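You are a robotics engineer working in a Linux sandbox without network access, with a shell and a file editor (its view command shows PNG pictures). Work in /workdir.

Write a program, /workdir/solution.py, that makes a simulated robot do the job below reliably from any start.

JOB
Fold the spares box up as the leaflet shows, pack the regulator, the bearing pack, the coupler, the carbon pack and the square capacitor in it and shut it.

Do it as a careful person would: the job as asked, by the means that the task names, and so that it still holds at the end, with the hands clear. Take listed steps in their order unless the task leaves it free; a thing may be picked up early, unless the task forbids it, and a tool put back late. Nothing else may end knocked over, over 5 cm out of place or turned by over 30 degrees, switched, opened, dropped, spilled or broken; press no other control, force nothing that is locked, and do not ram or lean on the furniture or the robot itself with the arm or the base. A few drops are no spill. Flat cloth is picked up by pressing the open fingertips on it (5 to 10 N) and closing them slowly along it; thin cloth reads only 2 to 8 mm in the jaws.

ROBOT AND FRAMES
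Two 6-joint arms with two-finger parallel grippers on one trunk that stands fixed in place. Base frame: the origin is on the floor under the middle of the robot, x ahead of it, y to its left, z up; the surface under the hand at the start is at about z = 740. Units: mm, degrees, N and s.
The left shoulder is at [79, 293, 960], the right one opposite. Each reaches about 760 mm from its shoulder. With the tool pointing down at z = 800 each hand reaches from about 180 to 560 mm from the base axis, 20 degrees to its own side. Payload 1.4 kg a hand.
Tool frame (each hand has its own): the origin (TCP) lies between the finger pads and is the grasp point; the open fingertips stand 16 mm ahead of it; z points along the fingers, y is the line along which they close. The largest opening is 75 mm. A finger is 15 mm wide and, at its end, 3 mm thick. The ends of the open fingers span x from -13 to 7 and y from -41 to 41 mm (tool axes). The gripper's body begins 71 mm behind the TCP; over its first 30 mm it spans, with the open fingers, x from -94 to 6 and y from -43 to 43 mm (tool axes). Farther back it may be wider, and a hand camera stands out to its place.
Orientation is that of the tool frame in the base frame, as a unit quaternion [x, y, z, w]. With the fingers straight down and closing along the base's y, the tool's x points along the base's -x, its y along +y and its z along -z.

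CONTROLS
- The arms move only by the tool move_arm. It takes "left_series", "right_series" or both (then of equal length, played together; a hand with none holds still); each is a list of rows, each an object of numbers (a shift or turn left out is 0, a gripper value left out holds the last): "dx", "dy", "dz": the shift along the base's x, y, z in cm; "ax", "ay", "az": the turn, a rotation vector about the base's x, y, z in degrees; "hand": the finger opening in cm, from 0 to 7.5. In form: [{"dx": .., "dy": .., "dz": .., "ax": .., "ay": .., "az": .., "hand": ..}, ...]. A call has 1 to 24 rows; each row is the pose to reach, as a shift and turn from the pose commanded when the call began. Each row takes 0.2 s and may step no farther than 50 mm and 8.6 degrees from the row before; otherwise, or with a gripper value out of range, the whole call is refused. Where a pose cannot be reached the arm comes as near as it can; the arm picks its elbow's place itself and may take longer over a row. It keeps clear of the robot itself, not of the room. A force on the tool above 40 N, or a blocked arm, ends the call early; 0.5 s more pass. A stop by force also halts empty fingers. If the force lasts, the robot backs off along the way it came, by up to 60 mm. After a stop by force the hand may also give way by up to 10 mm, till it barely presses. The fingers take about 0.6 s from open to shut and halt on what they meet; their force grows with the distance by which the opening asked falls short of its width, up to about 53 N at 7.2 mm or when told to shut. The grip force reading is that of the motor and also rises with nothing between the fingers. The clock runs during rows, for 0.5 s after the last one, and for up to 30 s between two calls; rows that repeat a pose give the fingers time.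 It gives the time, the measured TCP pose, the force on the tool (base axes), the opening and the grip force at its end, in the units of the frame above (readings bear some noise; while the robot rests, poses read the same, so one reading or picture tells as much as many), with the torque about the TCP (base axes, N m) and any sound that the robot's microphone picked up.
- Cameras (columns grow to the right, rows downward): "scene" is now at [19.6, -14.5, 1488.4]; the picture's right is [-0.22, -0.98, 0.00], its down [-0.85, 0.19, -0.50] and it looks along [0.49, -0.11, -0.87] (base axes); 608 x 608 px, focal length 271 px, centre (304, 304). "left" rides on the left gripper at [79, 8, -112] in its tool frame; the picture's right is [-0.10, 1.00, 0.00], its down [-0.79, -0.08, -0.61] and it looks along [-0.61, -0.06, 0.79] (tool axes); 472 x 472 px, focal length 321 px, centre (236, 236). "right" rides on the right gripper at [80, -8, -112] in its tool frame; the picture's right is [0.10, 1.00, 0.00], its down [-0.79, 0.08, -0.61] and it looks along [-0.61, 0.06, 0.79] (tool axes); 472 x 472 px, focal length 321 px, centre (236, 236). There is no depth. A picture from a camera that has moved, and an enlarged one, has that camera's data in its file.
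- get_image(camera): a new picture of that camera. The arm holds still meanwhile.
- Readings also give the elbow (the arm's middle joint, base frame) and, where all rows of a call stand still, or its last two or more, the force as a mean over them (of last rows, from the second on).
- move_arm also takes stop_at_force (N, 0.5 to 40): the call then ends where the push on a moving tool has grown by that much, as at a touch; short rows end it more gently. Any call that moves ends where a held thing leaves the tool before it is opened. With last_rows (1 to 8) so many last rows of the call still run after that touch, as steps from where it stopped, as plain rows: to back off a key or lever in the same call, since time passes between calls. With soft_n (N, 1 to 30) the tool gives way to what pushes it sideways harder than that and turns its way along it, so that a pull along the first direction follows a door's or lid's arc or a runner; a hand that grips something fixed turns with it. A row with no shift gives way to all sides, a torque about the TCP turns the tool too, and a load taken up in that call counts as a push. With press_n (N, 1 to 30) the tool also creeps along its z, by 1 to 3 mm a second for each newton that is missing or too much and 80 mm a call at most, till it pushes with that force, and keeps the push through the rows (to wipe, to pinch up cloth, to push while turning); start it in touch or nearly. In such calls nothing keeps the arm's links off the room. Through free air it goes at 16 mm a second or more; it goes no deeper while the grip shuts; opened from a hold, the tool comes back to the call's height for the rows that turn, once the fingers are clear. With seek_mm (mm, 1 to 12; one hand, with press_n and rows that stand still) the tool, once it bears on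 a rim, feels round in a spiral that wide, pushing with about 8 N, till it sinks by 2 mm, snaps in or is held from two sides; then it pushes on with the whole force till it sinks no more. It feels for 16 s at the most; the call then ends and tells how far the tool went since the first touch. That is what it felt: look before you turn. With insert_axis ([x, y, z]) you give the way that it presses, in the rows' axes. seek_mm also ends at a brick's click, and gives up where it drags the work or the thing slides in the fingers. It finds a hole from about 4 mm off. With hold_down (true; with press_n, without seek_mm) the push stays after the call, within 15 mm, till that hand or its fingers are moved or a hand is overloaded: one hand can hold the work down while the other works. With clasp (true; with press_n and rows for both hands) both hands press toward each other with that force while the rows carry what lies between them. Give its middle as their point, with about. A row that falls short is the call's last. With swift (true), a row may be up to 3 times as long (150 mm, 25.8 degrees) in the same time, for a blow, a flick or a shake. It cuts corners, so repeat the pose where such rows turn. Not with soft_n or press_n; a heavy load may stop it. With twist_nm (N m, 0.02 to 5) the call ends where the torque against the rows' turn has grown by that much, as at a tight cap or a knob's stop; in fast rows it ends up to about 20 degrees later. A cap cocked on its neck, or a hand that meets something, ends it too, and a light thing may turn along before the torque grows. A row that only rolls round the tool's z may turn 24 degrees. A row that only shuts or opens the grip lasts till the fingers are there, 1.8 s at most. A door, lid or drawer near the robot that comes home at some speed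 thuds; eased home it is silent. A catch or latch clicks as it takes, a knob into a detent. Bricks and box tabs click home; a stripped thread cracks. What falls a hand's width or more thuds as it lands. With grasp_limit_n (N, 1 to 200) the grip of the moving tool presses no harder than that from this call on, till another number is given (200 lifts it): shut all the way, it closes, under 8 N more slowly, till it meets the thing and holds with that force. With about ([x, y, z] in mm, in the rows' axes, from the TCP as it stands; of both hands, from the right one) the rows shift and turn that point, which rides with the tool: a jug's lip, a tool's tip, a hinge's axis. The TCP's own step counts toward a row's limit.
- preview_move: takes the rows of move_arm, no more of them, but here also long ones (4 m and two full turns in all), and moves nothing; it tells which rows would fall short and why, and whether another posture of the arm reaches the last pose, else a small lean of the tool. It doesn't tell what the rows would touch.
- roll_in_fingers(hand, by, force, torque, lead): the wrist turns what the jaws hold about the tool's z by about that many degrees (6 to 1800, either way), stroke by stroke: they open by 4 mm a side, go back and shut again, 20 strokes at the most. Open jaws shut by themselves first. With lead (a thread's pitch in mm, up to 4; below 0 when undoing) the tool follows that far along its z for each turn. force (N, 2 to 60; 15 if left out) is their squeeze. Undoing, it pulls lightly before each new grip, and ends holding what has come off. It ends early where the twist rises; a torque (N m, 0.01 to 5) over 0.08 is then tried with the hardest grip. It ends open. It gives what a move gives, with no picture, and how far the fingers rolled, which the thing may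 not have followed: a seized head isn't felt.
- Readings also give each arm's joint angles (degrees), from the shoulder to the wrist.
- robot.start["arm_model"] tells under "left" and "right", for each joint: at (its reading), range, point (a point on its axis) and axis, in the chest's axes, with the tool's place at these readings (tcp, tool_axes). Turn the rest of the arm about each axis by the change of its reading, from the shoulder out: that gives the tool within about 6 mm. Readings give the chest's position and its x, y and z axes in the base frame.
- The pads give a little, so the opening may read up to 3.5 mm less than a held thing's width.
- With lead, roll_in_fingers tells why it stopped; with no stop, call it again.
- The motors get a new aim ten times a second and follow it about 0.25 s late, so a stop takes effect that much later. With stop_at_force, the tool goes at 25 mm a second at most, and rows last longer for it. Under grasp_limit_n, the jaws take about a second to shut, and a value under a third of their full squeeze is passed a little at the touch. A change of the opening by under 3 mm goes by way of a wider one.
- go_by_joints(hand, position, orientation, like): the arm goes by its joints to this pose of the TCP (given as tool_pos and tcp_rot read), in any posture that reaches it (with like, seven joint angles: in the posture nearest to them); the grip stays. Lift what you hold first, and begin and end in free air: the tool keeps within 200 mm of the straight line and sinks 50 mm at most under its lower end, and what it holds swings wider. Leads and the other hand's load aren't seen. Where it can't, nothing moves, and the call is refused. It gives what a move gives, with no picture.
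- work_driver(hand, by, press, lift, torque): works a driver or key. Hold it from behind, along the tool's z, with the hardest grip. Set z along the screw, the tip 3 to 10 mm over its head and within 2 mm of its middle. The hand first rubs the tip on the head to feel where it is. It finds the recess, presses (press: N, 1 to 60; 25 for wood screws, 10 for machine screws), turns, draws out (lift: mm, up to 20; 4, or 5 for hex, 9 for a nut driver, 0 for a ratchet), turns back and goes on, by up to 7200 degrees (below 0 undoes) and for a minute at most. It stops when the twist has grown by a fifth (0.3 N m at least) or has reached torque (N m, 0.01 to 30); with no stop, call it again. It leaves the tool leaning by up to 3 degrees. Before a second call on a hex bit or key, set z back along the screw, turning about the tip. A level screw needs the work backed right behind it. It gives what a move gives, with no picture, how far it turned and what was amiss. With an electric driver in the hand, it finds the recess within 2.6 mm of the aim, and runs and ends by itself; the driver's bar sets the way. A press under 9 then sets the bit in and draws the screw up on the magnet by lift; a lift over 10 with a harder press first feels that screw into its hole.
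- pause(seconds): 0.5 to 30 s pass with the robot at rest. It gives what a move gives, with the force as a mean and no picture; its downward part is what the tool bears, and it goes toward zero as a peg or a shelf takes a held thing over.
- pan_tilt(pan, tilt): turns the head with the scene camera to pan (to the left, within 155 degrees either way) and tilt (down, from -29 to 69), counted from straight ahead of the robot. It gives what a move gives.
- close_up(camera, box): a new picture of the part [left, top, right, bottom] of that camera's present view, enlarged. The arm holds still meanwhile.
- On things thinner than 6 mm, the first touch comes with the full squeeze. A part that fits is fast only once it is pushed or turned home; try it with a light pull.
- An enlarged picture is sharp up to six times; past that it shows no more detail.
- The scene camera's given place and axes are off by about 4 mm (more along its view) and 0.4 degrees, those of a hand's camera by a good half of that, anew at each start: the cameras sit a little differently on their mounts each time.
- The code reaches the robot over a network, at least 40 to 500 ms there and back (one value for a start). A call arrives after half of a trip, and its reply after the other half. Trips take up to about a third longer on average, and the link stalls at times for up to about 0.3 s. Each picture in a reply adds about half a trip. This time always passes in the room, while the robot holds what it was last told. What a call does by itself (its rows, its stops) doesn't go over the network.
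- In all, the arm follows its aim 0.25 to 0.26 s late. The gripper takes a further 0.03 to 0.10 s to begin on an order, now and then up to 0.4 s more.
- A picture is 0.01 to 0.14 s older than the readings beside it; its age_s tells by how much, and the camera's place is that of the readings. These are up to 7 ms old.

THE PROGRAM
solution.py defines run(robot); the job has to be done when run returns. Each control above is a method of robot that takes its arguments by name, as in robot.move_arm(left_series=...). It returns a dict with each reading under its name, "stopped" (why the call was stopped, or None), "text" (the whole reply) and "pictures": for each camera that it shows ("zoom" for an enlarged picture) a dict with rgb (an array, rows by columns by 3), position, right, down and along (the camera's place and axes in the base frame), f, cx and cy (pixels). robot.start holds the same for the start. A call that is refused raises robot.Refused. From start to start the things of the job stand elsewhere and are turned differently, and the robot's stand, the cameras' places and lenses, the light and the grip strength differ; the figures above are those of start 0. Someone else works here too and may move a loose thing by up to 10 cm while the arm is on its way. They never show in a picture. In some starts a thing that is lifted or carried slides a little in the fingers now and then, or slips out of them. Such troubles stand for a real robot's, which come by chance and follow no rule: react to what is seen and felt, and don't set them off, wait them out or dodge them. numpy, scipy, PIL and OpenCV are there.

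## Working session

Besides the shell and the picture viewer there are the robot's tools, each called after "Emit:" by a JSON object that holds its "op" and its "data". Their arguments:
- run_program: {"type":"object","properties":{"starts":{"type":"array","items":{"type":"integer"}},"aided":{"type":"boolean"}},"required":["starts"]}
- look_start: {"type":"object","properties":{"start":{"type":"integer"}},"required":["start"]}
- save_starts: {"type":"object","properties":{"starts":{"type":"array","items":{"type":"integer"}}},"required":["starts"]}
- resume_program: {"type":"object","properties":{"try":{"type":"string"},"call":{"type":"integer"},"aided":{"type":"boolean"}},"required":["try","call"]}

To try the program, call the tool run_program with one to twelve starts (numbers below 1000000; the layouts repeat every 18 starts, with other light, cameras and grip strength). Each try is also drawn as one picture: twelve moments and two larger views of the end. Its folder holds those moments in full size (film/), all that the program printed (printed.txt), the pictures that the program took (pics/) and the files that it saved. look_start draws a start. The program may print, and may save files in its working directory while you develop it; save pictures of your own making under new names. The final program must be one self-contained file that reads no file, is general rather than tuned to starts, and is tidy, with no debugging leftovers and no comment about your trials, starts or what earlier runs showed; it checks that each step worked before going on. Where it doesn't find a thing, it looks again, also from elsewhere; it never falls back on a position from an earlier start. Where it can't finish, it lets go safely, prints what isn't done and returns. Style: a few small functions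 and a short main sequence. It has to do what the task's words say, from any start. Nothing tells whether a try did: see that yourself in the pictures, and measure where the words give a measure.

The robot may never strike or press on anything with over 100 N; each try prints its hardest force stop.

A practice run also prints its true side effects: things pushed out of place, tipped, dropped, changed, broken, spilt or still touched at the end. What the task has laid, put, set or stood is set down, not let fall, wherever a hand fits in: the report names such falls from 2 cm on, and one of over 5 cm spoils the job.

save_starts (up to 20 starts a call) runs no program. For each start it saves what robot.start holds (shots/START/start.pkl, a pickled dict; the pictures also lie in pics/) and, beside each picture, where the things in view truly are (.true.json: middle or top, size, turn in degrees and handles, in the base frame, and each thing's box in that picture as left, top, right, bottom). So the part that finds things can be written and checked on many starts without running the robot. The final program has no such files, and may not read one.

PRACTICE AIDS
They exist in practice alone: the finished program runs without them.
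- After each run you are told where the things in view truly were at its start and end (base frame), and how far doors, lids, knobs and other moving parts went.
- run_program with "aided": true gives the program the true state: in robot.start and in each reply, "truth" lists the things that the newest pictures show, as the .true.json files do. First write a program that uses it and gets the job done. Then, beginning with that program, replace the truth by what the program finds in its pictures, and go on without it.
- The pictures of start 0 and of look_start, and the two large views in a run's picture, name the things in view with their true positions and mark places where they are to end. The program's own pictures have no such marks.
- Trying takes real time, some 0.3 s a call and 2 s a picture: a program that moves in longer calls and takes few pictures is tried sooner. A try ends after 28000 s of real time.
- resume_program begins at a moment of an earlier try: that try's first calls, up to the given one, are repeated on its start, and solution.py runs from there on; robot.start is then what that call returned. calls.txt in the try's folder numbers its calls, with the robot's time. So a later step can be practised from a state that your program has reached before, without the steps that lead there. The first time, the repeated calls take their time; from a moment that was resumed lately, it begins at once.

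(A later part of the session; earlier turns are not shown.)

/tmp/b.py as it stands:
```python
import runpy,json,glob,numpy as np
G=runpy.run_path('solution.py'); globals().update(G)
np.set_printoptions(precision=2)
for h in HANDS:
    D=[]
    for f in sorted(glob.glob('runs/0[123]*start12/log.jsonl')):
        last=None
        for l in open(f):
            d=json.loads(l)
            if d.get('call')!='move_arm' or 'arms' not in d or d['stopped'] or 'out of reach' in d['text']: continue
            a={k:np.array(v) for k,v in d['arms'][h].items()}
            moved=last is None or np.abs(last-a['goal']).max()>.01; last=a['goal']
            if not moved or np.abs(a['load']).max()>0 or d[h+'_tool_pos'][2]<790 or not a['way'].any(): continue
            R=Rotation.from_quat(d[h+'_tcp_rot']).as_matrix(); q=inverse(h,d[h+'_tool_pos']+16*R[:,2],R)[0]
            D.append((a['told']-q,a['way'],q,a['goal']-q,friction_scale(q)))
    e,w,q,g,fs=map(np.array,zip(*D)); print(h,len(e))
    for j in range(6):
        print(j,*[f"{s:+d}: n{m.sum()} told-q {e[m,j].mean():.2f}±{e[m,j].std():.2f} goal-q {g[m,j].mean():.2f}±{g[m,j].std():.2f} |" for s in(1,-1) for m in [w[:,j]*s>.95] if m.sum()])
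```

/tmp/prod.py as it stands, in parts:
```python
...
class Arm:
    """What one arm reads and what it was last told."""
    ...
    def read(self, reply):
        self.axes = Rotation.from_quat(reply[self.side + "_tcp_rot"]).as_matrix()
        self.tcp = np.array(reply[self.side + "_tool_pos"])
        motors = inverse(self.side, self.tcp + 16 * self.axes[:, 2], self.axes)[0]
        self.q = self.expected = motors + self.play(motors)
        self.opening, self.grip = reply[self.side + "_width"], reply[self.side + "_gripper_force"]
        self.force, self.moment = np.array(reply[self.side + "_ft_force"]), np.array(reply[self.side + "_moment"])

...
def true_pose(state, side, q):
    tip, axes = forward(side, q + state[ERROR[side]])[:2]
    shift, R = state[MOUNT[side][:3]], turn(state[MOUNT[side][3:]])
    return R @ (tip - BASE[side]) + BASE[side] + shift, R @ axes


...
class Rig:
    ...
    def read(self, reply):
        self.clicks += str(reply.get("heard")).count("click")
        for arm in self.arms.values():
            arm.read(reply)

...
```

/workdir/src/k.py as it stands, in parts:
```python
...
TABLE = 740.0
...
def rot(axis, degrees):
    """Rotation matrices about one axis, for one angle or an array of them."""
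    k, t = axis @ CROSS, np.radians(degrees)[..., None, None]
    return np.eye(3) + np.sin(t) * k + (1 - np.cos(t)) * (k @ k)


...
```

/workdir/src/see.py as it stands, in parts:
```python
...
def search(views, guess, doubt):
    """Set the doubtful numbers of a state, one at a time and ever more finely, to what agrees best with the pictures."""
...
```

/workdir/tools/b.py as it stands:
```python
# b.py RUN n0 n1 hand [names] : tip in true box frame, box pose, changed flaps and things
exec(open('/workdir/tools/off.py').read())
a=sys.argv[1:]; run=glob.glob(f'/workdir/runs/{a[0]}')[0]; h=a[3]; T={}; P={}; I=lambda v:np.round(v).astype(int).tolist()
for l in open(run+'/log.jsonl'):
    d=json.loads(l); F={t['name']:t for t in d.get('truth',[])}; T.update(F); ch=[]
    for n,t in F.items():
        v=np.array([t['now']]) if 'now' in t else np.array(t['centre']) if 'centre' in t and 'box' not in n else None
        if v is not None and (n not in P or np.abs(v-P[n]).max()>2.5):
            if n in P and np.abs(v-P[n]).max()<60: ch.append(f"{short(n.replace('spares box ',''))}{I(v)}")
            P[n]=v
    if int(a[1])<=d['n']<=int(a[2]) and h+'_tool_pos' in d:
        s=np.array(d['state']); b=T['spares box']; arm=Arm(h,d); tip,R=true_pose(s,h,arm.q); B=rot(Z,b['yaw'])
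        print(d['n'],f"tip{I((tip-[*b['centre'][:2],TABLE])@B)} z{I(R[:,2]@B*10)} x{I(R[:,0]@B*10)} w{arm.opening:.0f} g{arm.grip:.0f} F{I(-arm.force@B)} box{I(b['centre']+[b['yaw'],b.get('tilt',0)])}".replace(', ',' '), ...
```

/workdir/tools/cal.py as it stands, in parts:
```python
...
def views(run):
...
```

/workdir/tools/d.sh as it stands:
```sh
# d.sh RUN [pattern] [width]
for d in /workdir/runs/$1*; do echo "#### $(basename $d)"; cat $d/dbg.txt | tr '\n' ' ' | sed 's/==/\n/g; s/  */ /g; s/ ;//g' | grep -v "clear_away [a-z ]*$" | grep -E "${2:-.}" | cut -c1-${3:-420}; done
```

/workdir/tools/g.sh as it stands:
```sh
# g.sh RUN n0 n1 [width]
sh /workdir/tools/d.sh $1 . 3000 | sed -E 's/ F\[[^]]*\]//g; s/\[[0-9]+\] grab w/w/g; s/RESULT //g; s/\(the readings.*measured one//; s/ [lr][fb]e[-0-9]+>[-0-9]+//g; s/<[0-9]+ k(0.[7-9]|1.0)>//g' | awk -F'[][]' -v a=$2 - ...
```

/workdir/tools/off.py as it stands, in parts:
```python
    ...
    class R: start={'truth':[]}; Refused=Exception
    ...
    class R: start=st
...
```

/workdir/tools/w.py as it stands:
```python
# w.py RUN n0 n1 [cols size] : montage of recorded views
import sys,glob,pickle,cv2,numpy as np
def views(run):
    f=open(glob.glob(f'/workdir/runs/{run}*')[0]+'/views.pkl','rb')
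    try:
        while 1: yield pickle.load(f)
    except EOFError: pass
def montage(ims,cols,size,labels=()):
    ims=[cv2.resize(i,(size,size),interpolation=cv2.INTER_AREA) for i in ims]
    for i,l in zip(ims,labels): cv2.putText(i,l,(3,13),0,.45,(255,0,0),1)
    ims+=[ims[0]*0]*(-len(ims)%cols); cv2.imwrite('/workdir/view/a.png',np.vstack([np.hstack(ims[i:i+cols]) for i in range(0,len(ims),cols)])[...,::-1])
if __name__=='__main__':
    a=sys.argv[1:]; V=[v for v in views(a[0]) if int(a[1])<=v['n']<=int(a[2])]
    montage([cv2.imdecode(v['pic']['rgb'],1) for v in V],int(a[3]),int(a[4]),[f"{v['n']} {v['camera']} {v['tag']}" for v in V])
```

```bash
cd /workdir && grep -A22 "== .496. roll" runs/093_start47/dbg.txt | grep -v "^$" | sed -E 's/  +/ /g' | cut -c1-260; echo; grep -A70 "== .* shut lid" runs/093_start53/dbg.txt | grep -v "^$" | sed -E 's/ g[0-9]+//; s/  +/ /g' | cut -c1-210
```

```text
== [496] roll_wall wall top plan l16 al=-10 fl=0 sk=-12 | r10 x=0 y=15 ro=0 le=42 sw=20
[521] guide w48 g0 F[-3 2 -7] at[ 11 -63 45] dp[1 1 1] box [381, -120, 174] fw=87 iw=5 lfe=101 ls=88 rfe=93 wt=86
wall top: the left arm was stopped: stopped in row 2 (left hand): the force on the tool passed its limit at 40 N (the readings are from after the stop); the commanded pose is now the measured one
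<534 k0.0 fw87>40 wt91>62 iw37>0 rs90>84 ls90>81[ 86 -357 -4]> <535 k0.0 fw87>40 wt91>62 iw37>0 rs90>84 ls90>81[ 86 -357 -4]> <537 k0.1 fw87>40 wt90>62 iw37>0 rs90>84 ls90>81[ 86 -357 -4]> the box is not to be seen
ATTEMPT Trouble('the box is not to be seen') [('fold', 1860), ('review', 764), ('find_box', 988)] ; <538 k0.0 fw87>40 wt90>62 iw38>0 ls90>81[ 86 -356 -3]> <539 k0.2 fw87>40 wt90>62 iw38>0 ls90>81> <541 k0.0 fw87>40 wt90>62 iw38>0 ls90>81> 
== [541] roll_wall wall top plan l16 al=-10 fl=0 sk=-12 | r10 x=0 y=15 ro=0 le=42 sw=20
 SOUND 545 heard thud
<546 k0.1 fw86>40 wt89>62 iw39>0 ls90>81[-124 -23 130]> wall top: the box is not where it was
<553 k0.0 fw86>40 wt89>62 iw39>0 ls90>81[-124 -23 130]> <554 k0.0 fw86>40 wt89>62 iw39>0 ls90>81[-124 -23 130]> <556 k0.2 fw86>40 wt89>62 iw39>0 ls90>81[-124 -23 130]> the box is not to be seen
ATTEMPT Trouble('the box is not to be seen') [('fold', 1860), ('review', 764), ('find_box', 988)] ; <557 k0.0 fw86>40 wt89>62 iw39>0 ls90>81> <558 k0.0 fw86>40 wt89>62 iw39>0 ls90>81> <560 k0.1 fw86>40 wt89>62 iw39>0 ls90>81> 
== [560] roll_wall wall top plan l16 al=-10 fl=0 sk=-12 | r10 x=0 y=15 ro=0 le=42 sw=20
<565 k0.1 fw86>40 wt89>62 iw39>0 ls90>81> wall top: the box is not where it was
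<572 k0.0 fw86>40 wt89>62 iw39>0 ls90>81> <573 k0.0 fw86>40 wt89>62 iw39>0 ls90>81> <575 k0.1 fw86>40 wt89>62 iw39>0 ls90>81> the box is not to be seen
ATTEMPT Trouble('the box is not to be seen') [('fold', 1860), ('review', 764), ('find_box', 988)] ; <576 k0.0 fw86>40 wt89>62 iw39>0 ls90>81> <577 k0.0 fw86>40 wt89>62 iw39>0 ls90>81> <579 k0.1 fw86>40 wt89>62 iw39>0 ls90>81> END fold_front
FINAL bw:-1 fw:86 iw:39 lbe:84 lfe:89 llw:0 ls:90 l:-0 lf:-0 rbe:97 rfe:89 rlw:0 rs:90 wt:89

== [875] shut lid plan r9 al=0 fl=180 sk=-20 | l12 al=0 fl=0 sk=10 | l13 al=40 fl=0 sk=-20 | r15 al=40 fl=180 sk=0 le=24
[881] lid w0 F[ 0 1 -3] at[ 5 263 40] dp[ 5 1 -2] box [338, -104, -165] iw=99
[883] lid w0 F[ 0 -3 -4] at[ 5 49 151] dp[ 5 1 -2] box [338, -104, -165] l=21
[884] lid w24 F[ 5 -5 5] at[ 4 -79 47] dp[ 4 -3 -3] box [338, -101, -167] iw=98 l=20
[885] lid w0 F[-1 0 -6] at[ 4 21 91] dp[ 4 1 -3] box [338, -103, -167] bw=90 l=59
[886] lid w24 F[-6 10 3] at[ -1 -115 156] dp[-1 6 4] box [338, -103, -167] lbe=90
[895] back w0 F[ -5 2 -19] at[33 91 0] dp[-1 2 0] box [338, -103, -167] l=63
[896] tuck w72 F[-4 14 0] at[-41 -34 99] dp[-1 7 5] box [338, -103, -167] bw=86 l=66 lf=79
[897] tuck w64 F[-3 14 0] at[-42 -17 96] dp[-2 11 6] box [339, -105, -168] bw=84 l=68 lf=111 rbe=89
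[898] tuck w64 F[ 5 -10 -2] at[-41 -21 83] dp[-1 10 6] box [340, -105, -168] bw=85 l=73 lf=112
[899] tuck w64 F[ 4 -9 -2] at[-40 -24 72] dp[0 9 8] box [340, -105, -168] l=78
[900] tuck w68 F[-4 14 0] at[-43 -24 96] dp[-3 11 5] box [340, -105, -169] bw=84 l=68 lf=94
[901] tuck w64 F[-5 18 1] at[-43 -14 94] dp[-3 8 6] box [340, -105, -169] lf=114
[902] tuck w64 F[ 4 -10 -1] at[-41 -19 83] dp[-1 7 8] box [341, -105, -169] llw=96 l=73
[903] tuck w64 F[ 4 -8 -2] at[-41 -21 73] dp[-1 7 10] box [341, -105, -169] bw=86 l=77
[904] tuck w69 F[-4 13 0] at[-43 -20 93] dp[-4 10 4] box [341, -105, -169] bw=84 l=68 lf=101
[905] tuck w64 F[-1 9 -3] at[-43 -12 94] dp[-4 4 9] box [341, -106, -169] lbe=89 lf=115
[906] tuck w64 F[ 5 -9 -4] at[-42 -16 85] dp[-2 4 11] box [342, -106, -169] l=72
[907] tuck w64 F[ 4 -7 -5] at[-42 -19 75] dp[-2 3 12] box [342, -106, -170] bw=85 l=76
lid: the lid flap does not go in
<914 k0.8 rlw95>86> [914] RESULT box [337, -83, -170] bw=56 lbe=87 l=44 lf=75 rlw=95
== [914] shut lid <916 k0.9 rlw95>86> [923] RESULT box [352, -101, -167] bw=50 lbe=86
 plan r14 al=0 fl=180 sk=-20 | l13 al=0 fl=0 sk=10 | l13 al=40 fl=0 sk=-20 | r15 al=40 fl=180 sk=0 le=24
[929] lid w0 F[-1 -1 -3] at[ 6 216 112] dp[ 6 1 -3] box [353, -102, -167] iw=100
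[930] lid w0 F[ 1 -2 -5] at[ 7 44 150] dp[ 7 -3 -2] box [353, -102, -167] l=57
[931] lid w24 F[ 6 -7 5] at[ 1 -73 51] dp[1 3 0] box [353, -105, -167] iw=98 wt=80
[932] lid w0 F[ -5 -10 -20] at[-12 19 135] dp[-14 0 41] box [366, -90, -163] llw=93 rlw=92
[933] lid w24 F[-7 10 2] at[ -1 -115 156] dp[-1 7 4] box [365, -91, -163] bw=83 lbe=89 llw=95 l=62 rbe=104 rlw=98 rs=91
<935 k0.9 lf75>65 rbe104>90> [943] back w0 F[ -5 3 -19] at[39 91 2] dp[-1 2 1] box [365, -91, -163] bw=85 l=71 rbe=93 rlw=97
[944] tuck w72 F[-4 14 1] at[-41 -34 98] dp[-1 8 4] box [365, -91, -163] l=68 lf=78
[945] tuck w64 F[-3 17 1] at[-42 -17 95] dp[-2 11 6] box [367, -96, -163] ls=90 lf=108 rbe=90
[946] tuck w64 F[ 5 -11 -2] at[-40 -22 83] dp[ 0 10 5] box [367, -96, -163] l=74 lf=109
[947] tuck w64 F[ 4 -9 -1] at[-40 -25 71] dp[0 9 7] box [367, -96, -164] bw=86 l=79
[948] tuck w68 F[-4 15 1] at[-42 -24 96] dp[-2 11 4] box [368, -96, -164] bw=84 l=69 lf=89
[949] tuck w64 F[ 1 7 -2] at[-42 -13 94] dp[-2 10 7] box [368, -96, -164] lf=114 rbe=89
[950] tuck w64 F[ 3 -12 -1] at[-41 -18 82] dp[-1 8 6] box [368, -96, -164] bw=85 l=74
[951] tuck w64 F[ 3 -8 -2] at[-40 -20 72] dp[0 7 8] box [368, -96, -165] l=78
[952] tuck w68 F[-3 15 1] at[-43 -20 93] dp[-3 11 4] box [369, -96, -165] bw=84 l=69 lf=99
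[953] tuck w64 F[-3 16 0] at[-43 -12 93] dp[-3 5 8] box [369, -96, -165] lf=114
[954] tuck w64 F[ 5 -10 -3] at[-42 -15 84] dp[-2 5 10] box [370, -96, -166] l=73
[955] tuck w64 F[ 4 -8 -4] at[-42 -18 73] dp[-3 4 11] box [370, -96, -166] bw=86 l=77
lid: the lid flap does not go in
<962 k0.6 bw55>65 l45>116 rlw96>105 llw95>50> [962] RESULT box [364, -73, -166] bw=55 lbe=88 l=45 lf=76 rlw=96
FINAL bw:55 fw:90 iw:98 lbe:88 lfe:90 llw:95 ls:90 l:45 lf:76 rbe:89 rfe:90 rlw:96 rs:91 wt:81
```

```bash
cd /workdir && python3 tools/b.py 093_start47 514 536 left | sed -E 's/ x\[[^]]*\]//' | cut -c1-170; python3 tools/w.py 093_start47 530 534 3 420
```

```text
514 tip[3 -69 60] z[-2 7 -6] w48 g0 F[1 1 -5] box[381 -120 741 174 0] 
515 tip[0 -71 57] z[-2 7 -7] w48 g0 F[0 1 -4] box[381 -120 741 174 0] fw[86] rfe[93] lfe[95] 
516 tip[-1 -63 55] z[-2 6 -8] w48 g0 F[0 2 6] box[381 -120 741 174 0] wt[66] fw[91] rfe[98] lfe[104] 
517 tip[1 -64 54] z[-2 6 -8] w48 g0 F[5 -1 4] box[381 -120 741 174 0] wt[69] 
518 tip[5 -65 52] z[-2 5 -8] w48 g0 F[6 -2 2] box[381 -120 741 174 0] wt[74] fw[86] rfe[93] lfe[99] ls[84] 
519 tip[10 -60 50] z[-2 4 -9] w48 g0 F[-6 7 -4] box[381 -120 741 174 0] wt[77] iw[4] fw[91] rfe[98] lfe[105] 
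520 tip[9 -63 46] z[-2 4 -9] w48 g1 F[-8 7 -3] box[381 -120 741 174 0] wt[83] fw[88] rfe[95] lfe[102] ls[87] 
521 tip[7 -66 45] z[-2 4 -9] w48 g0 F[-3 2 -7] box[381 -120 741 174 0] 
522 tip[7 -66 44] z[-2 4 -9] w48 g0 F[-3 2 -7] box[381 -120 741 174 0] wt[87] rs[88] 
523 tip[8 -67 44] z[-2 4 -9] w48 g0 F[-2 1 -5] box[381 -120 741 174 0] lfe[100] 
524 tip[9 -63 39] z[-2 3 -9] w44 g0 F[-8 8 -5] box[381 -121 741 174 0] wt[94] iw[7] ls[92] 
525 tip[9 -64 39] z[-2 3 -9] w44 g1 F[-9 8 -7] box[381 -121 741 174 0] 
526 tip[9 -63 38] z[-2 3 -9] w44 g0 F[-2 3 -11] box[381 -121 741 174 0] 
527 tip[9 -62 38] z[-2 2 -10] w44 g0 F[-8 7 -10] box[385 -126 741 174 0] iw[11] 
528 tip[9 -63 36] z[-2 2 -10] w44 g1 F[1 -1 -15] box[385 -126 741 174 0] iw[14] 
529 tip[9 -64 34] z[-2 2 -10] w44 g2 F[-1 0 -14] box[385 -126 741 174 0] wt[92] iw[17] 
530 tip[8 -67 5] z[-2 1 -10] w32 g2 F[0 1 -1] box[385 -115 742 174 0] iw[54] wt[97] rfe[90] lfe[90] 
531 tip[5 -62 90] z[-2 1 -10] w47 g3 F[-1 1 6] box[382 -105 821 175 2] iw[36] wt[92] 
533 tip[12 -61 359] z[-8 0 -6] w47 g3 F[-2 -1 -4] box[293 238 1098 178 41] 
```

View /workdir/view/a.png

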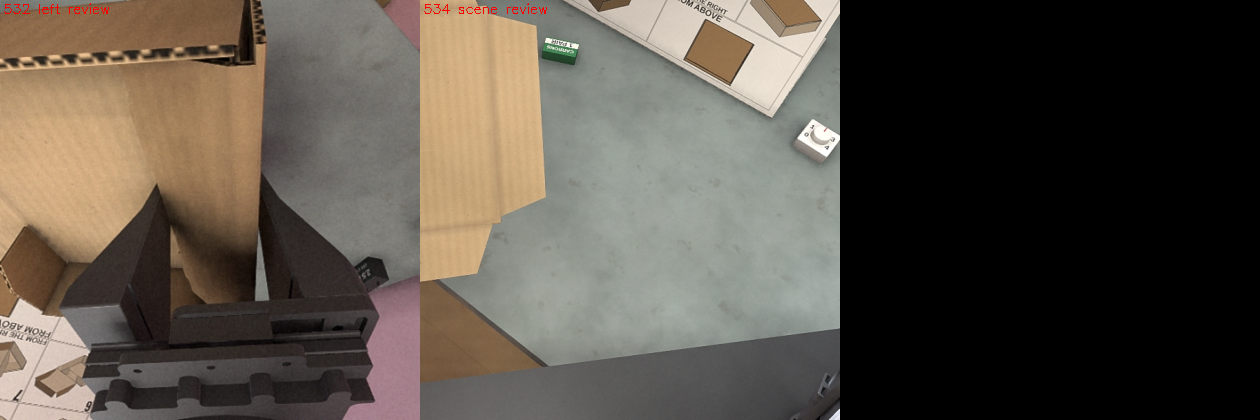

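```bash
cd /workdir && for a in "38 478 492" "48 486 500" "39 526 540"; do set -- $a; echo "## $1 $(grep -h '== .* roll_wall' runs/093_start$1/dbg.txt | cut -c1-90)"; h=$(grep -h '== .* roll_wall' runs/093_start$1/dbg.txt | sed -E 's/.*plan (.).*/\1/'); [ $h = l ] && h=left || h=right; python3 tools/b.py 093_start$1 $2 $3 $h | sed -E 's/ x\[[^]]*\]//; s/ box\[[^]]*\]//; s/ [lr](fe|s)\[[^]]*\]//g' | cut -c1-120; done
```

```text
## 38 == [451] roll_wall wall top   plan r16 al=10 fl=180 sk=12 | l4 x=50 y=15 ro=80 le=15 sw=0
478 tip[-11 -61 39] z[-2 3 -9] w44 g0 F[8 3 -6] wt[89] iw[10] 
479 tip[-11 -62 36] z[-2 3 -9] w44 g0 F[-1 2 -9] wt[92] 
480 tip[-12 -63 37] z[-2 3 -9] w44 g1 F[-1 0 -7] 
481 tip[-11 -62 36] z[-2 2 -10] w44 g1 F[7 3 -11] iw[13] 
482 tip[-11 -63 33] z[-2 2 -10] w44 g1 F[-3 2 -15] wt[89] iw[21] 
483 tip[-11 -65 29] z[-2 2 -10] w44 g1 F[-2 2 -16] iw[30] 
484 tip[-12 -66 8] z[-2 1 -10] w35 g0 F[6 1 -6] iw[49] wt[98] 
485 tip[-12 -67 15] z[-2 1 -10] w34 g2 F[1 -1 6] 
486 tip[-13 -64 19] z[-2 1 -10] w34 g2 F[0 1 6] 
487 tip[-11 -69 20] z[-2 1 -10] w30 g8 F[-2 -2 -1] iw[55] 
488 tip[-12 -71 20] z[-2 1 -10] w25 g3 F[-2 -2 -1] iw[59] 
489 tip[-13 -69 18] z[-2 1 -10] w28 g6 F[6 2 -3] iw[54] wt[95] 
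490 tip[-12 -72 15] z[-2 -1 -10] w28 g6 F[7 5 -6] iw[62] 
491 tip[-11 -73 16] z[-2 -1 -10] w23 g17 F[4 2 -6] iw[77] wt[84] 
492 tip[-11 -78 16] z[-2 -1 -10] w17 g12 F[-3 -3 -4] iw[98] wt[72] 
## 48 == [461] roll_wall wall top   plan r20 al=-10 fl=180 sk=0 | l10 x=-50 y=15 ro=-80 le=15 sw
486 tip[13 -62 47] z[0 4 -9] w48 g0 F[-9 2 1] wt[83] iw[5] fw[88] 
487 tip[10 -64 44] z[0 4 -9] w48 g0 F[6 0 -4] wt[88] 
488 tip[10 -64 43] z[0 4 -9] w48 g1 F[7 0 -4] 
489 tip[9 -64 43] z[0 4 -9] w48 g0 F[6 0 -4] 
490 tip[9 -64 43] z[0 4 -9] w48 g0 F[5 0 -5] 
491 tip[11 -67 36] z[0 3 -10] w44 g1 F[-3 3 -7] wt[93] iw[16] fw[85] 
492 tip[11 -67 33] z[0 2 -10] w44 g0 F[0 2 -9] iw[26] 
493 tip[11 -67 25] z[0 2 -10] w44 g0 F[0 2 -9] iw[28] wt[97] fw[88] 
494 tip[11 -64 23] z[0 2 -10] w44 g2 F[6 1 -1] 
495 tip[10 -69 22] z[0 1 -10] w32 g2 F[5 0 -4] iw[41] 
496 tip[12 -69 19] z[0 1 -10] w33 g2 F[-1 1 -9] iw[44] 
497 tip[11 -71 16] z[0 0 -10] w27 g1 F[8 3 -5] iw[55] 
498 tip[11 -74 14] z[0 -1 -10] w28 g7 F[7 4 -7] iw[62] 
499 tip[12 -76 16] z[0 -1 -10] w23 g17 F[-9 -2 -3] iw[79] fw[91] wt[83] 
500 tip[11 -79 16] z[0 -1 -10] w18 g20 F[-9 -3 -2] iw[95] wt[73] 
## 39 == [500] roll_wall wall top   plan l16 al=-10 fl=0 sk=-12 | r7 x=-50 y=15 ro=-80 le=15 sw=
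526 tip[6 -65 44] z[-2 4 -9] w48 g0 F[2 0 -4] wt[84] 
527 tip[6 -65 44] z[-2 4 -9] w48 g0 F[0 0 -4] 
528 tip[7 -66 43] z[-2 4 -9] w48 g0 F[0 1 -2] wt[86] fw[86] 
529 tip[7 -62 38] z[-2 3 -9] w44 g1 F[-11 3 -5] wt[95] iw[7] 
530 tip[7 -62 36] z[-2 3 -9] w44 g1 F[2 2 -7] 
531 tip[7 -63 31] z[-2 2 -10] w44 g0 F[-13 4 -8] iw[15] 
532 tip[7 -63 30] z[-2 2 -10] w44 g1 F[-9 4 -8] 
533 tip[4 -65 23] z[-2 1 -10] w38 g2 F[1 2 -1] iw[34] wt[97] 
534 tip[4 -65 23] z[-2 1 -10] w34 g3 F[2 -1 1] iw[37] 
535 tip[5 -66 19] z[-2 1 -10] w34 g1 F[1 2 -10] iw[40] 
536 tip[5 -67 21] z[-2 1 -10] w34 g1 F[11 -2 -1] 
537 tip[5 -69 18] z[-2 0 -10] w26 g2 F[-11 2 -6] iw[53] fw[88] 
538 tip[7 -72 14] z[-2 -1 -10] w27 g4 F[-8 4 -6] iw[62] 
539 tip[6 -72 16] z[-2 -1 -10] w24 g17 F[7 -1 -1] iw[74] wt[87] 
540 tip[5 -77 19] z[-2 -1 -10] w18 g18 F[9 -3 -2] iw[93] wt[75] 
```

```bash
cd /workdir && sh tools/g.sh 093_start37 741 897 520 | sed -E 's/ box \[[^]]*\]//g; s/  +/ /g'; sh tools/g.sh 093_start37 898 925 1100| sed -E 's/  +/ /g'; echo; sh tools/g.sh 093_start50 778 880 520 | sed -E 's/ box \[[^]]*\]//g; s/  +/ /g'
```

```text
 [741] pack coupler [742] plan l17 le=43 tu=90 tw=0 ti=0 sh=10 | l20 le=43 ti=0 tu=105 go=7 h0.61 [ -2 -6 -22]; h0.63 [ -2 -4 -22]; w36 w36 w36 h0.54 [ 0 2 38]; 
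 [756] pack coupler [757] plan l20 le=22 tu=10 tw=0 ti=0 sh=0 | l20 le=22 ti=0 tu=135 go=7 h0.62 [ 2 -2 38]; h0.60 [ 1 -1 38]; w39 w39 w39 h0.59 [ -2 1 -11]; 
 [771] pack coupler [772] plan l20 le=22 tu=300 tw=0 ti=0 sh=0 | l18 le=22 ti=0 tu=180 go=7 h0.59 [ 2 -4 -11]; h0.58 [ 3 -4 -11]; w39 w39 w39 h0.60 [0 0 5]; 
 [786] pack coupler [787] plan l3 le=12 tu=310 tw=0 | l-0 le=12 ti=0 tu=180 tw=0 go=0 h0.66 [-12 9 5]; h0.40 [ 46 -39 5]; the coupler has moved cou 0.64 [-3 -4 5]; 
 [799] pack coupler [800] plan l18 le=22 tu=350 tw=0 ti=0 sh=0 | l19 le=22 ti=0 tu=75 go=11 h0.60 [-1 0 5]; h0.60 [-2 1 5]; w39 w39 w39 h0.59 [-1 3 -5]; 
 [814] pack coupler [815] plan l20 le=12 tu=290 tw=0 | l2 le=12 ti=0 tu=180 tw=0 go=0 h0.63 [-1 3 -5]; h0.63 [ 0 2 -5]; w39 w39 w39 h0.55 [ 0 -3 1]; 
 [831] pack carbon pack [832] plan l9 le=52 tu=270 tw=0 sh=5 | l20 le=52 ti=0 tu=75 go=2 h0.42 [ -3 -11 -4]; h0.44 [ -4 -10 0]; w48 w48 w48 h0.53 [ 0 -4 0]; 
 [846] pack carbon pack [847] plan r13 le=30 tu=0 tw=0 | r7 le=30 ti=0 tu=270 tw=0 go=0 h0.45 [ 2 -7 0]; h0.48 [ 3 -7 0]; w27 w27 w27 h0.77 [1 3 0]; 
 [862] pack square capacitor [863] plan l20 le=12 tu=0 tw=0 | l8 le=12 ti=0 tu=90 tw=0 go=0 h0.32 [-15 -6 23]; the square capacitor has moved squ 0.52 [ 2 -2 -1]; 
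 [871] pack square capacitor [872] plan l20 le=12 tu=0 tw=0 | l4 le=12 ti=0 tu=90 tw=0 go=0 h0.35 [-15 -7 27]; the square capacitor has moved squ 0.52 [ 2 -2 -1]; 
 [880] pack square capacitor [881] plan l19 le=12 tu=90 tw=0 sh=0 | l8 le=12 ti=0 tu=90 tw=0 go=0 h0.82 [ 0 -1 -1]; h0.81 [ 0 -1 -1]; w38 w38 w38 h0.61 [ 2 -4 1]; [898] 
 [898] shut lid plan r20 al=0 fl=180 sk=0 | l14 al=0 fl=0 sk=20 | l16 al=40 fl=0 sk=10 | r18 al=0 fl=180 sk=0 le=16 [904] lid w0 g39 at[ 7 264 34] dp[ 7 0 -2] box [339, 83, -166] [906] lid w0 g39 at[ 3 51 148] dp[ 3 3 -3] box [338, 83, -166] l=18 [907] lid w24 g1 at[ 2 -76 50] dp[ 2 -1 -1] box [338, 84, -166] iw=95 wt=84 [908] lid w0 g40 at[ 6 20 91] dp[ 6 1 -1] box [338, 82, -166] bw=90 l=56 [909] lid w24 g0 at[ 0 -119 154] dp[0 2 0] box [338, 82, -166] lbe=90 lid: the right arm was stopped: stopped in row 5 (right hand): the force on the tool passed its limit at 40 N <924 k0.8 bw62>50 rlw93>87> [924] box [334, 103, -164] bw=62 lbe=89 l=36 lf=73 
 [924] shut lid plan r17 al=0 fl=180 sk=-10 | l15 al=0 fl=0 sk=20 | l14 al=40 fl=0 sk=0 | r11 al=0 fl=180 sk=-10 le=24 <926 k1.0 bw62>49 rlw93>87> <929 k0.8 bw62>49 rlw93>87> [930] lid w0 g39 at[ 3 219 113] dp[ 3 5 -2] box [335, 100, -164] iw=96 [931] lid w0 g39 at[ 2 47 151] dp[ 2 -1 -2] box [334, 100, -164] l=49 [932] lid w24 g0 at[ -1 -72 53] dp[-1 4 1] box [336, 97, -165] iw=95 [933] lid w0 g39 at[ 7 24 90] dp[ 6 5 -2] box [336, 97, -165] bw=88 l=62 [934] lid w24 g0 at[ -3 -117 154] dp[-3 4 1] box [336, 97, -165] bw=89 lbe=90 lf=72 <936 k0.9 llw96>53> <938 k1.0 llw96>53> [943] back w0 g39 at[ 5 92 -2] dp[ 2 2 -3] box [336, 97, -165] bw=90 l=65 [944] tuck w72 g0 at[-41 -37 93] dp[-1 4 0] box [336, 96, -165] bw=88 l=68 lf=75 [945] tuck w62 g0 at[-42 -22 91] dp[-2 6 3] box [338, 91, -165] bw=84 l=71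 lf=97 [946] tuck w62 g1 at[-41 -25 79] dp[-1 7 3] box [338, 91, -165] bw=85 l=76 lf=99 [947] tuck w62 g1 at[-40 -28 65] dp[0 6 2] box [338, 91, -165] llw=95 l=82 [948] home w74 g0 at[-44 -33 50] dp[-3 9 -3] box [338, 91, -165] bw=88 l=95 lf=85 <956 k1.0 lf85>78 rlw92>107 llw95>56> [956] 

 [778] pack coupler [779] plan l13 le=12 tu=300 tw=0 | l9 le=12 ti=0 tu=180 tw=0 go=0 h0.55 [ 7 -7 2]; h0.62 [-25 16 2]; the coupler has moved cou 0.62 [ 4 -6 2]; 
 [791] pack coupler [792] plan l9 le=22 tu=40 tw=0 | l8 le=22 ti=0 tu=180 tw=0 go=0 h0.63 [ 8 -3 2]; h0.62 [11 -4 2]; w39 w39 w39 h0.54 [ 8 -9 -12]; 
 [808] pack carbon pack [809] plan l-5 le=55 tu=180 tw=32 ti=-20 sh=0 | l20 le=55 ti=-20 tu=180 go=2 h0.75 [ 3 -5 -2]; h0.76 [ 5 -5 -2]; w0 the carbon pack is not in the jaws car 0.76 [ 6 -7 -2]; 
 [821] pack carbon pack [822] plan r-8 le=52 tu=270 tw=8 sh=0 | r19 le=52 ti=0 tu=270 go=11 h0.78 [ 7 -8 -2]; h0.71 [ 6 -8 2]; w49 w49 w49 h0.74 [ 7 -6 0]; 
 [836] pack carbon pack [837] plan l13 le=43 tu=180 tw=0 ti=-20 sh=5 | l20 le=43 ti=-20 tu=165 go=9 h0.71 [ 6 -8 0]; h0.71 [ 7 -9 0]; w28 w28 w28 h0.74 [ 5 -6 0]; 
 [852] pack carbon pack [853] plan r0 le=36 tu=270 tw=0 sh=5 | r6 le=36 ti=0 tu=270 tw=0 go=0 h0.76 [ 8 -8 0]; h0.77 [ 8 -7 0]; w49 w49 w49 h0.78 [ 8 -3 -2]; 
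 [869] pack square capacitor [870] rs=89 plan r20 le=30 tu=0 tw=0 | r9 le=30 ti=0 tu=270 tw=0 go=0 h0.77 [ 5 -9 -2]; the square capacitor has moved squ 0.76 [ 4 -8 2]; 
 [880] pack square capacitor [881] plan r10 le=36 tu=0 tw=-8 | r9 le=36 ti=0 tu=270 tw=0 go=0 h0.65 [ 5 -8 -2]; h0.69 [ 8 -6 -2]; w19 w19 w19 h0.34 [60 2 -2]; [897] rbe=90 rs=92 
```

```bash
cd /workdir && python3 tools/b.py 093_start37 914 919 right | cut -c1-170;  python3 tools/b.py 093_start37 939 943 right | cut -c1-170; python3 - <<'E'
import sys; sys.path.insert(0,'/workdir/tools'); from w import *
V=[]
for run,ns in (('093_start37',(865,866,874,875)),('093_start50',(893,894,895)),('093_start53',(958,959,960,961,962))):
    V+=[(run,v) for v in views(run) if v['n'] in ns]
montage([cv2.imdecode(v['pic']['rgb'],1) for _,v in V],3,400,[f"{r[-2:]} {v['n']} {v['camera']}" for r,v in V])
E
```

```text
914 tip[4 22 88] z[0 -7 -7] x[10 0 0] w0 g39 F[1 1 -5] box[338 82 741 -166 0] l[64] 
915 tip[3 113 13] z[0 -3 -10] x[10 0 0] w0 g39 F[1 0 -4] box[338 82 741 -166 0] 
916 tip[3 94 -2] z[0 -3 -10] x[10 0 0] w0 g40 F[-2 -3 -8] box[338 82 741 -166 0] 
917 tip[-4 99 2] z[0 -3 -10] x[10 0 0] w0 g0 F[1 0 0] box[335 97 741 -166 0] r[382, 56, 759] bp[367, 138, 752] c[334, 96, 753] cp[282, 110, 753] sc[295, 44, 760] bw[87] l
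918 tip[-4 101 1] z[0 -3 -10] x[10 0 0] w0 g0 F[0 1 -1] box[335 98 741 -166 0] bw[80] l[50] 
919 tip[0 105 92] z[0 -3 -10] x[10 0 0] w14 g0 F[0 -1 5] box[334 102 741 -165 0] r[383, 61, 759] bp[365, 143, 752] c[332, 101, 753] cp[281, 113, 753] sc[296, 47, 760] 
939 tip[5 22 87] z[-1 -7 -7] x[10 -1 -1] w0 g40 F[-1 -1 -4] box[336 97 741 -165 0] l[65] bw[90] 
940 tip[4 117 13] z[-2 -4 -9] x[10 -1 -1] w0 g39 F[2 -2 -5] box[336 97 741 -165 0] 
941 tip[2 98 0] z[-2 -4 -9] x[10 -1 -2] w0 g39 F[-2 -3 -9] box[336 97 741 -165 0] 
942 tip[3 92 0] z[-2 -4 -9] x[10 -1 -1] w0 g40 F[-5 -3 -10] box[336 97 741 -165 0] 
943 tip[3 96 -1] z[-2 -4 -9] x[10 -1 -2] w0 g39 F[6 4 -12] box[336 97 741 -165 0] 
```

View /workdir/view/a.png

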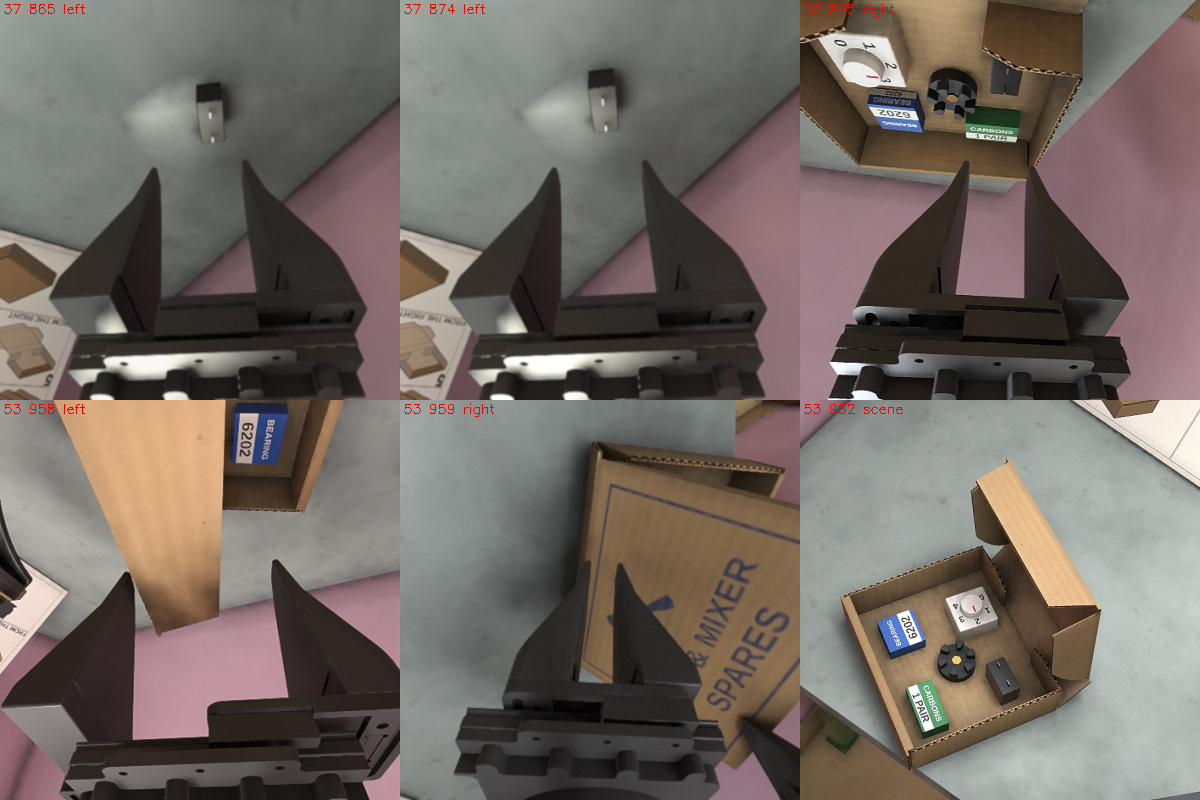

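```bash
cd /workdir && sh tools/g.sh 093_start36 0 9999 900 | grep "passed its" | sed -E 's/ box \[[^]]*\]//g; s/  +/ /g' | cut -c1-330; python3 - <<'E'
import json,glob
for r in sorted(glob.glob('/workdir/runs/09[13]_*')+glob.glob('/workdir/runs/086_*')):
    for l in open(r+'/log.jsonl'):
        if 'passed its' in l:
            d=json.loads(l); h='left' if '(left hand)' in d['stopped'] else 'right'; print(r[-11:],d['n'],d['stopped'][:30],round(d[h+'_tool_pos'][2]-740),end=' | ')
E
echo; sh tools/g.sh 093_start45 68 366 330 | sed -E 's/ box \[[^]]*\]//g; s/  +/ /g'; sh tools/g.sh 093_start38 679 800 330 | sed -E 's/ box \[[^]]*\]//g; s/  +/ /g'
```

```text
 [97] raise_side left side plan r19 pe=152 al=25 fl=180 sk=0 75/37 75/37 65/42 57/42 57/47 54/54 50/62 50/67 47/68 43/66 left side: the right arm was stopped: stopped in row 3 (right hand): the force on the tool passed its limit at 40 N [115] ls=38 
 [653] squeeze right lid wing [663] plan r9 pe=162 al=-12 fl=180 sk=-6 75/44 75/44 65/46 60/48 56/55 50/64 47/71 39/70 33/63 28/68 27/66 27/58 right lid wing: the right arm was stopped: stopped in row 1 (right hand): the force on the tool passed its limit at 40 N [686] bw=23 lbe=85 lf=64 
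086_start18 822 stopped in row 24 (left hand): 20 | 086_start21 406 stopped in row 2 (right hand): 25 | 086_start23 790 stopped in row 23 (right hand) 64 | 086_start23 827 stopped in row 19 (right hand) 73 | 086_start30 75 stopped in row 4 (right hand): 34 | 086_start30 829 stopped in row 8 (right hand): 23 | 091_start22 544 stopped in row 2 (right hand): 18 | 091_start24 133 stopped in row 3 (right hand): 30 | 091_start24 911 stopped in row 21 (right hand) 18 | 091_start25 143 stopped in row 2 (right hand): 30 | 091_start26 546 stopped in row 2 (right hand): 18 | 091_start26 590 stopped in row 2 (right hand): 18 | 091_start27 218 stopped in row 2 (right hand): 35 | 091_start31 198 stopped in row 2 (right hand): 19 | 091_start31 503 stopped in row 2 (left hand):  22 | 091_start33 1287 stopped in row 21 (left hand): 25 | 093_start36 111 stopped in row 3 (right hand): 30 | 093_start36 681 stopped in row 1 (right hand): 28 | 093_start37 917 stopped in row 5 (right hand): 20 | 093_start47 530 stopped in row 2 (left hand):  26 | 
 [68] raise_side left side plan r15 al=-25 fl=180 sk=6 62/4 62/10 61/17 60/26 59/36 57/46 56/54 [95] ls=24 
 [95] raise_side left side plan r14 pe=152 al=25 fl=180 sk=13 75/24 75/24 68/25 63/26 60/31 58/38 56/45 54/52 51/59 49/66 47/72 46/48 [117] ls=37 
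 [117] raise_side left side plan r6 pe=152 al=50 fl=180 sk=20 75/37 75/37 62/40 58/38 57/44 54/51 50/58 49/65 46/69 41/67 38/70 35/77 [139] ls=43 
 [139] raise_side left side 
 [139] clear_away carbon pack plan r-6 pe=152 al=0 fl=180 sk=20 75/-1 74/-1 65/-1 60/-1 55/-1 49/-1 46/-1 38/-1 31/-1 24/-1 20/-1 15/-1 [161] ls=79 
 [161] raise_side left side [171] plan r13 pe=152 al=50 fl=180 sk=13 75/79 74/82 67/91 66/92 63/98 58/105 52/113 46/121 40/130 36/136 32/140 27/143 [193] lbe=-6 lfe=-5 ls=86 
 [193] raise_side right side [202] plan r13 al=50 fl=0 sk=6 58/3 57/9 57/15 56/24 55/33 54/43 52/50 [227] rs=22 
 [227] raise_side right side plan r17 pe=152 al=50 fl=0 sk=0 75/22 75/22 66/22 58/23 58/28 57/33 55/42 54/47 53/53 50/61 49/67 45/69 [247] rs=38 
 [247] raise_side right side plan r19 pe=152 al=50 fl=0 sk=0 75/38 75/38 63/40 57/40 57/43 54/48 49/51 49/56 47/46 44/41 44/46 43/51 [267] 
 [267] raise_side right side plan r18 pe=152 al=25 fl=0 sk=0 74/39 74/39 62/39 62/39 58/40 53/42 50/48 50/52 47/56 42/53 41/57 41/63 [287] ls=85 
 [287] raise_side right side plan r18 pe=152 al=0 fl=0 sk=6 75/39 75/39 63/40 57/40 57/44 54/51 49/56 49/61 48/55 44/40 43/44 43/49 [307] 
 [307] raise_side right side plan r20 pe=152 al=0 fl=0 sk=0 75/39 75/39 62/39 57/39 56/43 54/39 49/38 49/42 46/47 44/41 44/46 43/51 [327] 
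 [327] raise_side right side plan r20 pe=152 al=25 fl=0 sk=0 75/39 75/39 61/39 57/40 56/43 56/48 55/55 52/63 49/71 44/82 41/88 37/98 [347] lfe=-1 rs=57 
 [347] raise_side right side plan r20 pe=152 al=25 fl=0 sk=0 75/57 75/57 63/68 62/70 57/80 53/89 48/99 41/110 34/119 27/132 24/136 18/138 [367] rs=82 
 [679] squeeze right lid wing plan r4 pe=162 al=-12 fl=180 sk=-6 75/44 75/44 60/46 62/44 56/56 52/59 45/65 41/62 33/59 29/64 26/63 26/55 [701] rlw=43 
 [701] squeeze right lid wing plan l18 pe=162 al=-12 fl=0 sk=-6 75/43 75/43 62/46 59/49 55/55 51/58 46/65 42/62 34/58 30/62 27/64 26/55 [722] lbe=82 rlw=44 
 [722] squeeze right lid wing plan l14 pe=162 al=-12 fl=0 sk=0 74/44 74/44 64/49 58/55 56/64 50/78 45/87 39/99 31/111 24/121 20/131 17/148 [744] rlw=88 
 [744] squeeze right lid wing plan l7 pe=162 al=-12 fl=0 sk=0 74/88 74/88 60/91 52/101 49/108 44/116 39/124 34/133 31/139 27/146 22/155 18/164 [765] rlw=98 
 [765] squeeze left lid wing [773] plan r18 pe=162 al=-12 fl=0 sk=-6 75/44 75/44 61/49 60/48 56/57 51/58 47/67 40/69 34/65 30/69 26/70 24/64 [795] 
 [795] squeeze left lid wing plan r15 pe=162 al=-12 fl=0 sk=-13 75/44 75/44 64/51 60/53 56/64 50/76 47/85 39/98 32/110 25/120 21/124 16/132 [817] llw=79 
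```

```bash
cd /workdir && cat > tools/sq.py <<'E'
# sq.py : squeeze outcomes
import sys,glob,re,collections
S=collections.defaultdict(list)
for f in sorted(sum((glob.glob(f'/workdir/runs/{p}*/dbg.txt') for p in sys.argv[1:]),[])):
    for op in re.sub(r'\s+',' ',open(f).read()).split('== ')[1:]:
        m=re.search(r'plan (.)(-?\d+) pe=(\d+) al=(-?\d+) fl=(\d+) sk=(-?\d+)',op)
        a=[tuple(map(int,x)) for x in re.findall(r'(\d+)/(-?\d+) ?;',op)]
        if not m or len(a)<6 or a[0][1]<0: continue
        a0=a[0][1]; pk=max(x[1] for x in a); n=re.match(r'\[(\d+)',op)[1]
        if m[3]=='162' and a0<50: S['wing',int(m[6])].append(f"{pk}"+(f"({f.split('/')[-2][-2:]}{m[1]}{m[5][0]}@{n})" if pk<100 else ''))
        if m[3]=='152' and 33<a0<47: S['side',int(m[6])].append(f"{pk}"+(f"({f.split('/')[-2][-2:]}{m[1]}{m[5][0]}a{m[4]}@{n})" if pk<80 else ''))
for k in sorted(S): print(k,' '.join(S[k]))
E
python3 tools/sq.py 086 091 093
```

```text
('side', -6) 65(35r1a25@293)
('side', 0) 136 106 103 105 85 73(21r1a0@131) 132 83 136 109 130 137 124 135 116 120 62(29r1a0@218) 76(29r1a-25@239) 109 99 135 108 109 70(35r1a0@213) 57(35r1a0@233) 57(35r1a-25@253) 61(35r1a25@273) 75(35r1a50@313) 68(36r1a25@97) 135 74(38r0a25@192) 111 50(39r1a0@110) 112 122 111 56(45r0a50@247) 63(45r0a25@267) 51(45r0a0@307) 98 112 116 103 96 94
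('side', 6) 112 76(24r0a50@236) 107 119 101 114 61(45r0a0@287) 99
('side', 13) 106 136 67(41r0a50@210)
('side', 20) 77(45r1a50@117)
('wing', -20) 128 128 137
('wing', -13) 122 151 82(34l0@624) 122 160 132
('wing', -6) 147 122 160 134 95(33l1@760) 71(36r1@653) 65(38r1@679) 65(38l0@701) 70(38r0@765) 157 119 157
('wing', 0) 155 157 151 155 134 151 156 151 135 98(35r1@780) 143 148 161 154 142 151
('wing', 6) 158 156 152 156 157 151 154 157
('wing', 13) 145 155 152 148 147 135 130 154
('wing', 20) 152 152 145 133 159 146
```

```bash
cd /workdir && cat > tools/pin.py <<'E'
# pin.py RUN n0 n1 hand flap : pin and outer tip in box frame during a squeeze
exec(open('/workdir/tools/off.py').read())
a=sys.argv[1:]; run=glob.glob(f'/workdir/runs/{a[0]}')[0]; h=a[3]; T={}; out=[]
for l in open(run+'/log.jsonl'):
    d=json.loads(l); T.update({t['name']:t for t in d.get('truth',[])})
    if int(a[1])<=d['n']<=int(a[2]) and d['call']=='move_arm':
        s=np.array(d['state']); b=T['spares box']; arm=Arm(h,d); tip,R=true_pose(s,h,arm.q); B=rot(Z,b['yaw'])
        P=sorted([(tip+k*arm.opening/2*R[:,1]-[*b['centre'][:2],TABLE])@B for k in(1,-1)],key=lambda p:abs(p[0])); F=-arm.force@B
        if P[0][2]<12: out.append(f"p{91.5-abs(P[0][0]):.0f},{P[0][2]:.0f} w{arm.opening:.0f} g{arm.grip:.0f} F{F[0]*np.sign(P[1][0]):.0f},{F[2]:.0f} a{T['spares box '+a[4]]['now']:.0f}"+(f" T{b['tilt']:.0f}" if b.get('tilt') else ''))
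print(a[0],a[1],' | '.join(out))
E
for n in 247 307 327; do python3 tools/pin.py 093_start45 $n $((n+14)) right "right side"; done; python3 tools/pin.py 091_start35 233 247 right "left side";  python3 tools/pin.py 093_start39 110 124 right "left side"; python3 tools/pin.py 093_start39 130 146 right "left side"; python3 tools/pin.py 093_start38 111 127 right "left side"
```

```text
093_start45 247 p41,3 w75 g0 F-1,-3 a38 | p42,1 w75 g0 F-2,-13 a38 | p41,1 w75 g0 F1,-12 a38 | p35,1 w63 g0 F-2,-6 a40 | p30,1 w57 g0 F-1,-8 a40 | p30,1 w57 g0 F-4,-10 a43 | p27,1 w54 g0 F-4,-17 a48 | p23,1 w49 g0 F-5,-17 a51 | p23,0 w49 g0 F-6,-16 a56 | p15,1 w47 g2 F-5,-17 a46 | p11,1 w44 g11 F-7,-18 a41 | p11,1 w44 g14 F-8,-17 a46
093_start45 307 p35,4 w75 g0 F1,-4 a39 | p36,1 w75 g0 F-1,-12 a39 | p37,1 w75 g0 F-0,-10 a39 | p31,2 w62 g0 F-2,-6 a39 | p25,1 w57 g0 F-2,-7 a39 | p25,1 w56 g0 F-5,-12 a43 | p21,1 w54 g4 F-5,-17 a39 | p13,1 w49 g0 F-5,-15 a38 | p14,1 w49 g0 F-7,-17 a42 | p12,1 w46 g1 F-8,-16 a47 | p8,1 w44 g12 F-9,-16 a41 | p8,1 w44 g15 F-9,-18 a46
093_start45 327 p35,2 w75 g0 F1,-4 a39 | p36,1 w75 g0 F1,-10 a39 | p36,2 w75 g0 F-2,-6 a39 | p29,2 w61 g0 F-2,-5 a39 | p25,1 w57 g0 F-2,-14 a40 | p26,-0 w56 g0 F-7,-27 a43 | p27,-1 w56 g12 F-5,-29 a48 | p27,-0 w55 g11 F-5,-29 a55 | p27,-0 w52 g9 F-5,-27 a63 | p26,-0 w49 g8 F-4,-26 a71 | p26,-0 w44 g0 F-7,-26 a82 | p26,-1 w41 g0 F-7,-25 a88
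091_start35 233 p26,3 w75 g0 F0,-4 a40 | p27,1 w75 g0 F-3,-13 a40 | p27,1 w75 g0 F2,-17 a40 | p20,2 w64 g1 F-6,-9 a41 | p14,2 w58 g0 F3,-14 a41 | p16,2 w58 g0 F-7,-13 a46 | p13,2 w54 g0 F-7,-13 a52 | p7,2 w50 g2 F-5,-11 a51 | p8,2 w50 g0 F-7,-12 a57 | p-0,3 w47 g4 F-8,-9 a44 | p-4,3 w43 g4 F-6,-12 a45 | p-4,3 w42 g16 F-4,-21 a51
093_start39 110 p33,4 w75 g0 F1,-5 a38 | p34,3 w74 g0 F-2,-14 a38 | p35,2 w74 g0 F-3,-18 a38 | p22,3 w58 g2 F-4,-10 a40 | p23,2 w58 g0 F1,-18 a40 | p23,3 w58 g0 F-5,-13 a44 | p21,3 w55 g0 F-7,-13 a50 | p15,4 w51 g2 F-6,-13 a50 | p12,4 w50 g0 F-7,-12 a49 | p7,4 w47 g4 F-4,-16 a44 | p4,3 w46 g0 F-6,-19 a44 | p2,4 w44 g14 F-6,-20 a42
093_start39 130 p26,5 w74 g0 F1,-4 a37 | p27,3 w74 g0 F2,-13 a37 | p28,3 w74 g0 F1,-18 a37 | p22,4 w58 g3 F-5,-12 a42 | p22,2 w58 g2 F-0,-19 a42 | p22,4 w58 g0 F-6,-14 a47 | p21,4 w55 g0 F-4,-14 a55 | p20,4 w49 g0 F-6,-14 a66 | p21,5 w49 g0 F-5,-13 a70 | p21,4 w46 g0 F-4,-19 a77 | p20,4 w42 g0 F-4,-22 a86 | p20,4 w39 g0 F-3,-21 a93 | p19,4 w35 g0 F-4,-19 a101
093_start38 111 p36,3 w75 g0 F-1,-3 a44 | p37,1 w75 g0 F3,-12 a44 | p37,1 w75 g0 F2,-16 a44 | p36,2 w65 g3 F-4,-11 a53 | p34,2 w60 g3 F3,-12 a57 | p33,2 w55 g0 F-5,-13 a67 | p33,2 w50 g2 F-4,-12 a78 | p33,2 w47 g0 F-5,-13 a87 | p33,1 w42 g0 F-2,-21 a96 | p33,1 w33 g0 F-3,-20 a110 | p32,1 w22 g0 F-1,-20 a126 | p31,2 w19 g2 F-4,-14 a131
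```

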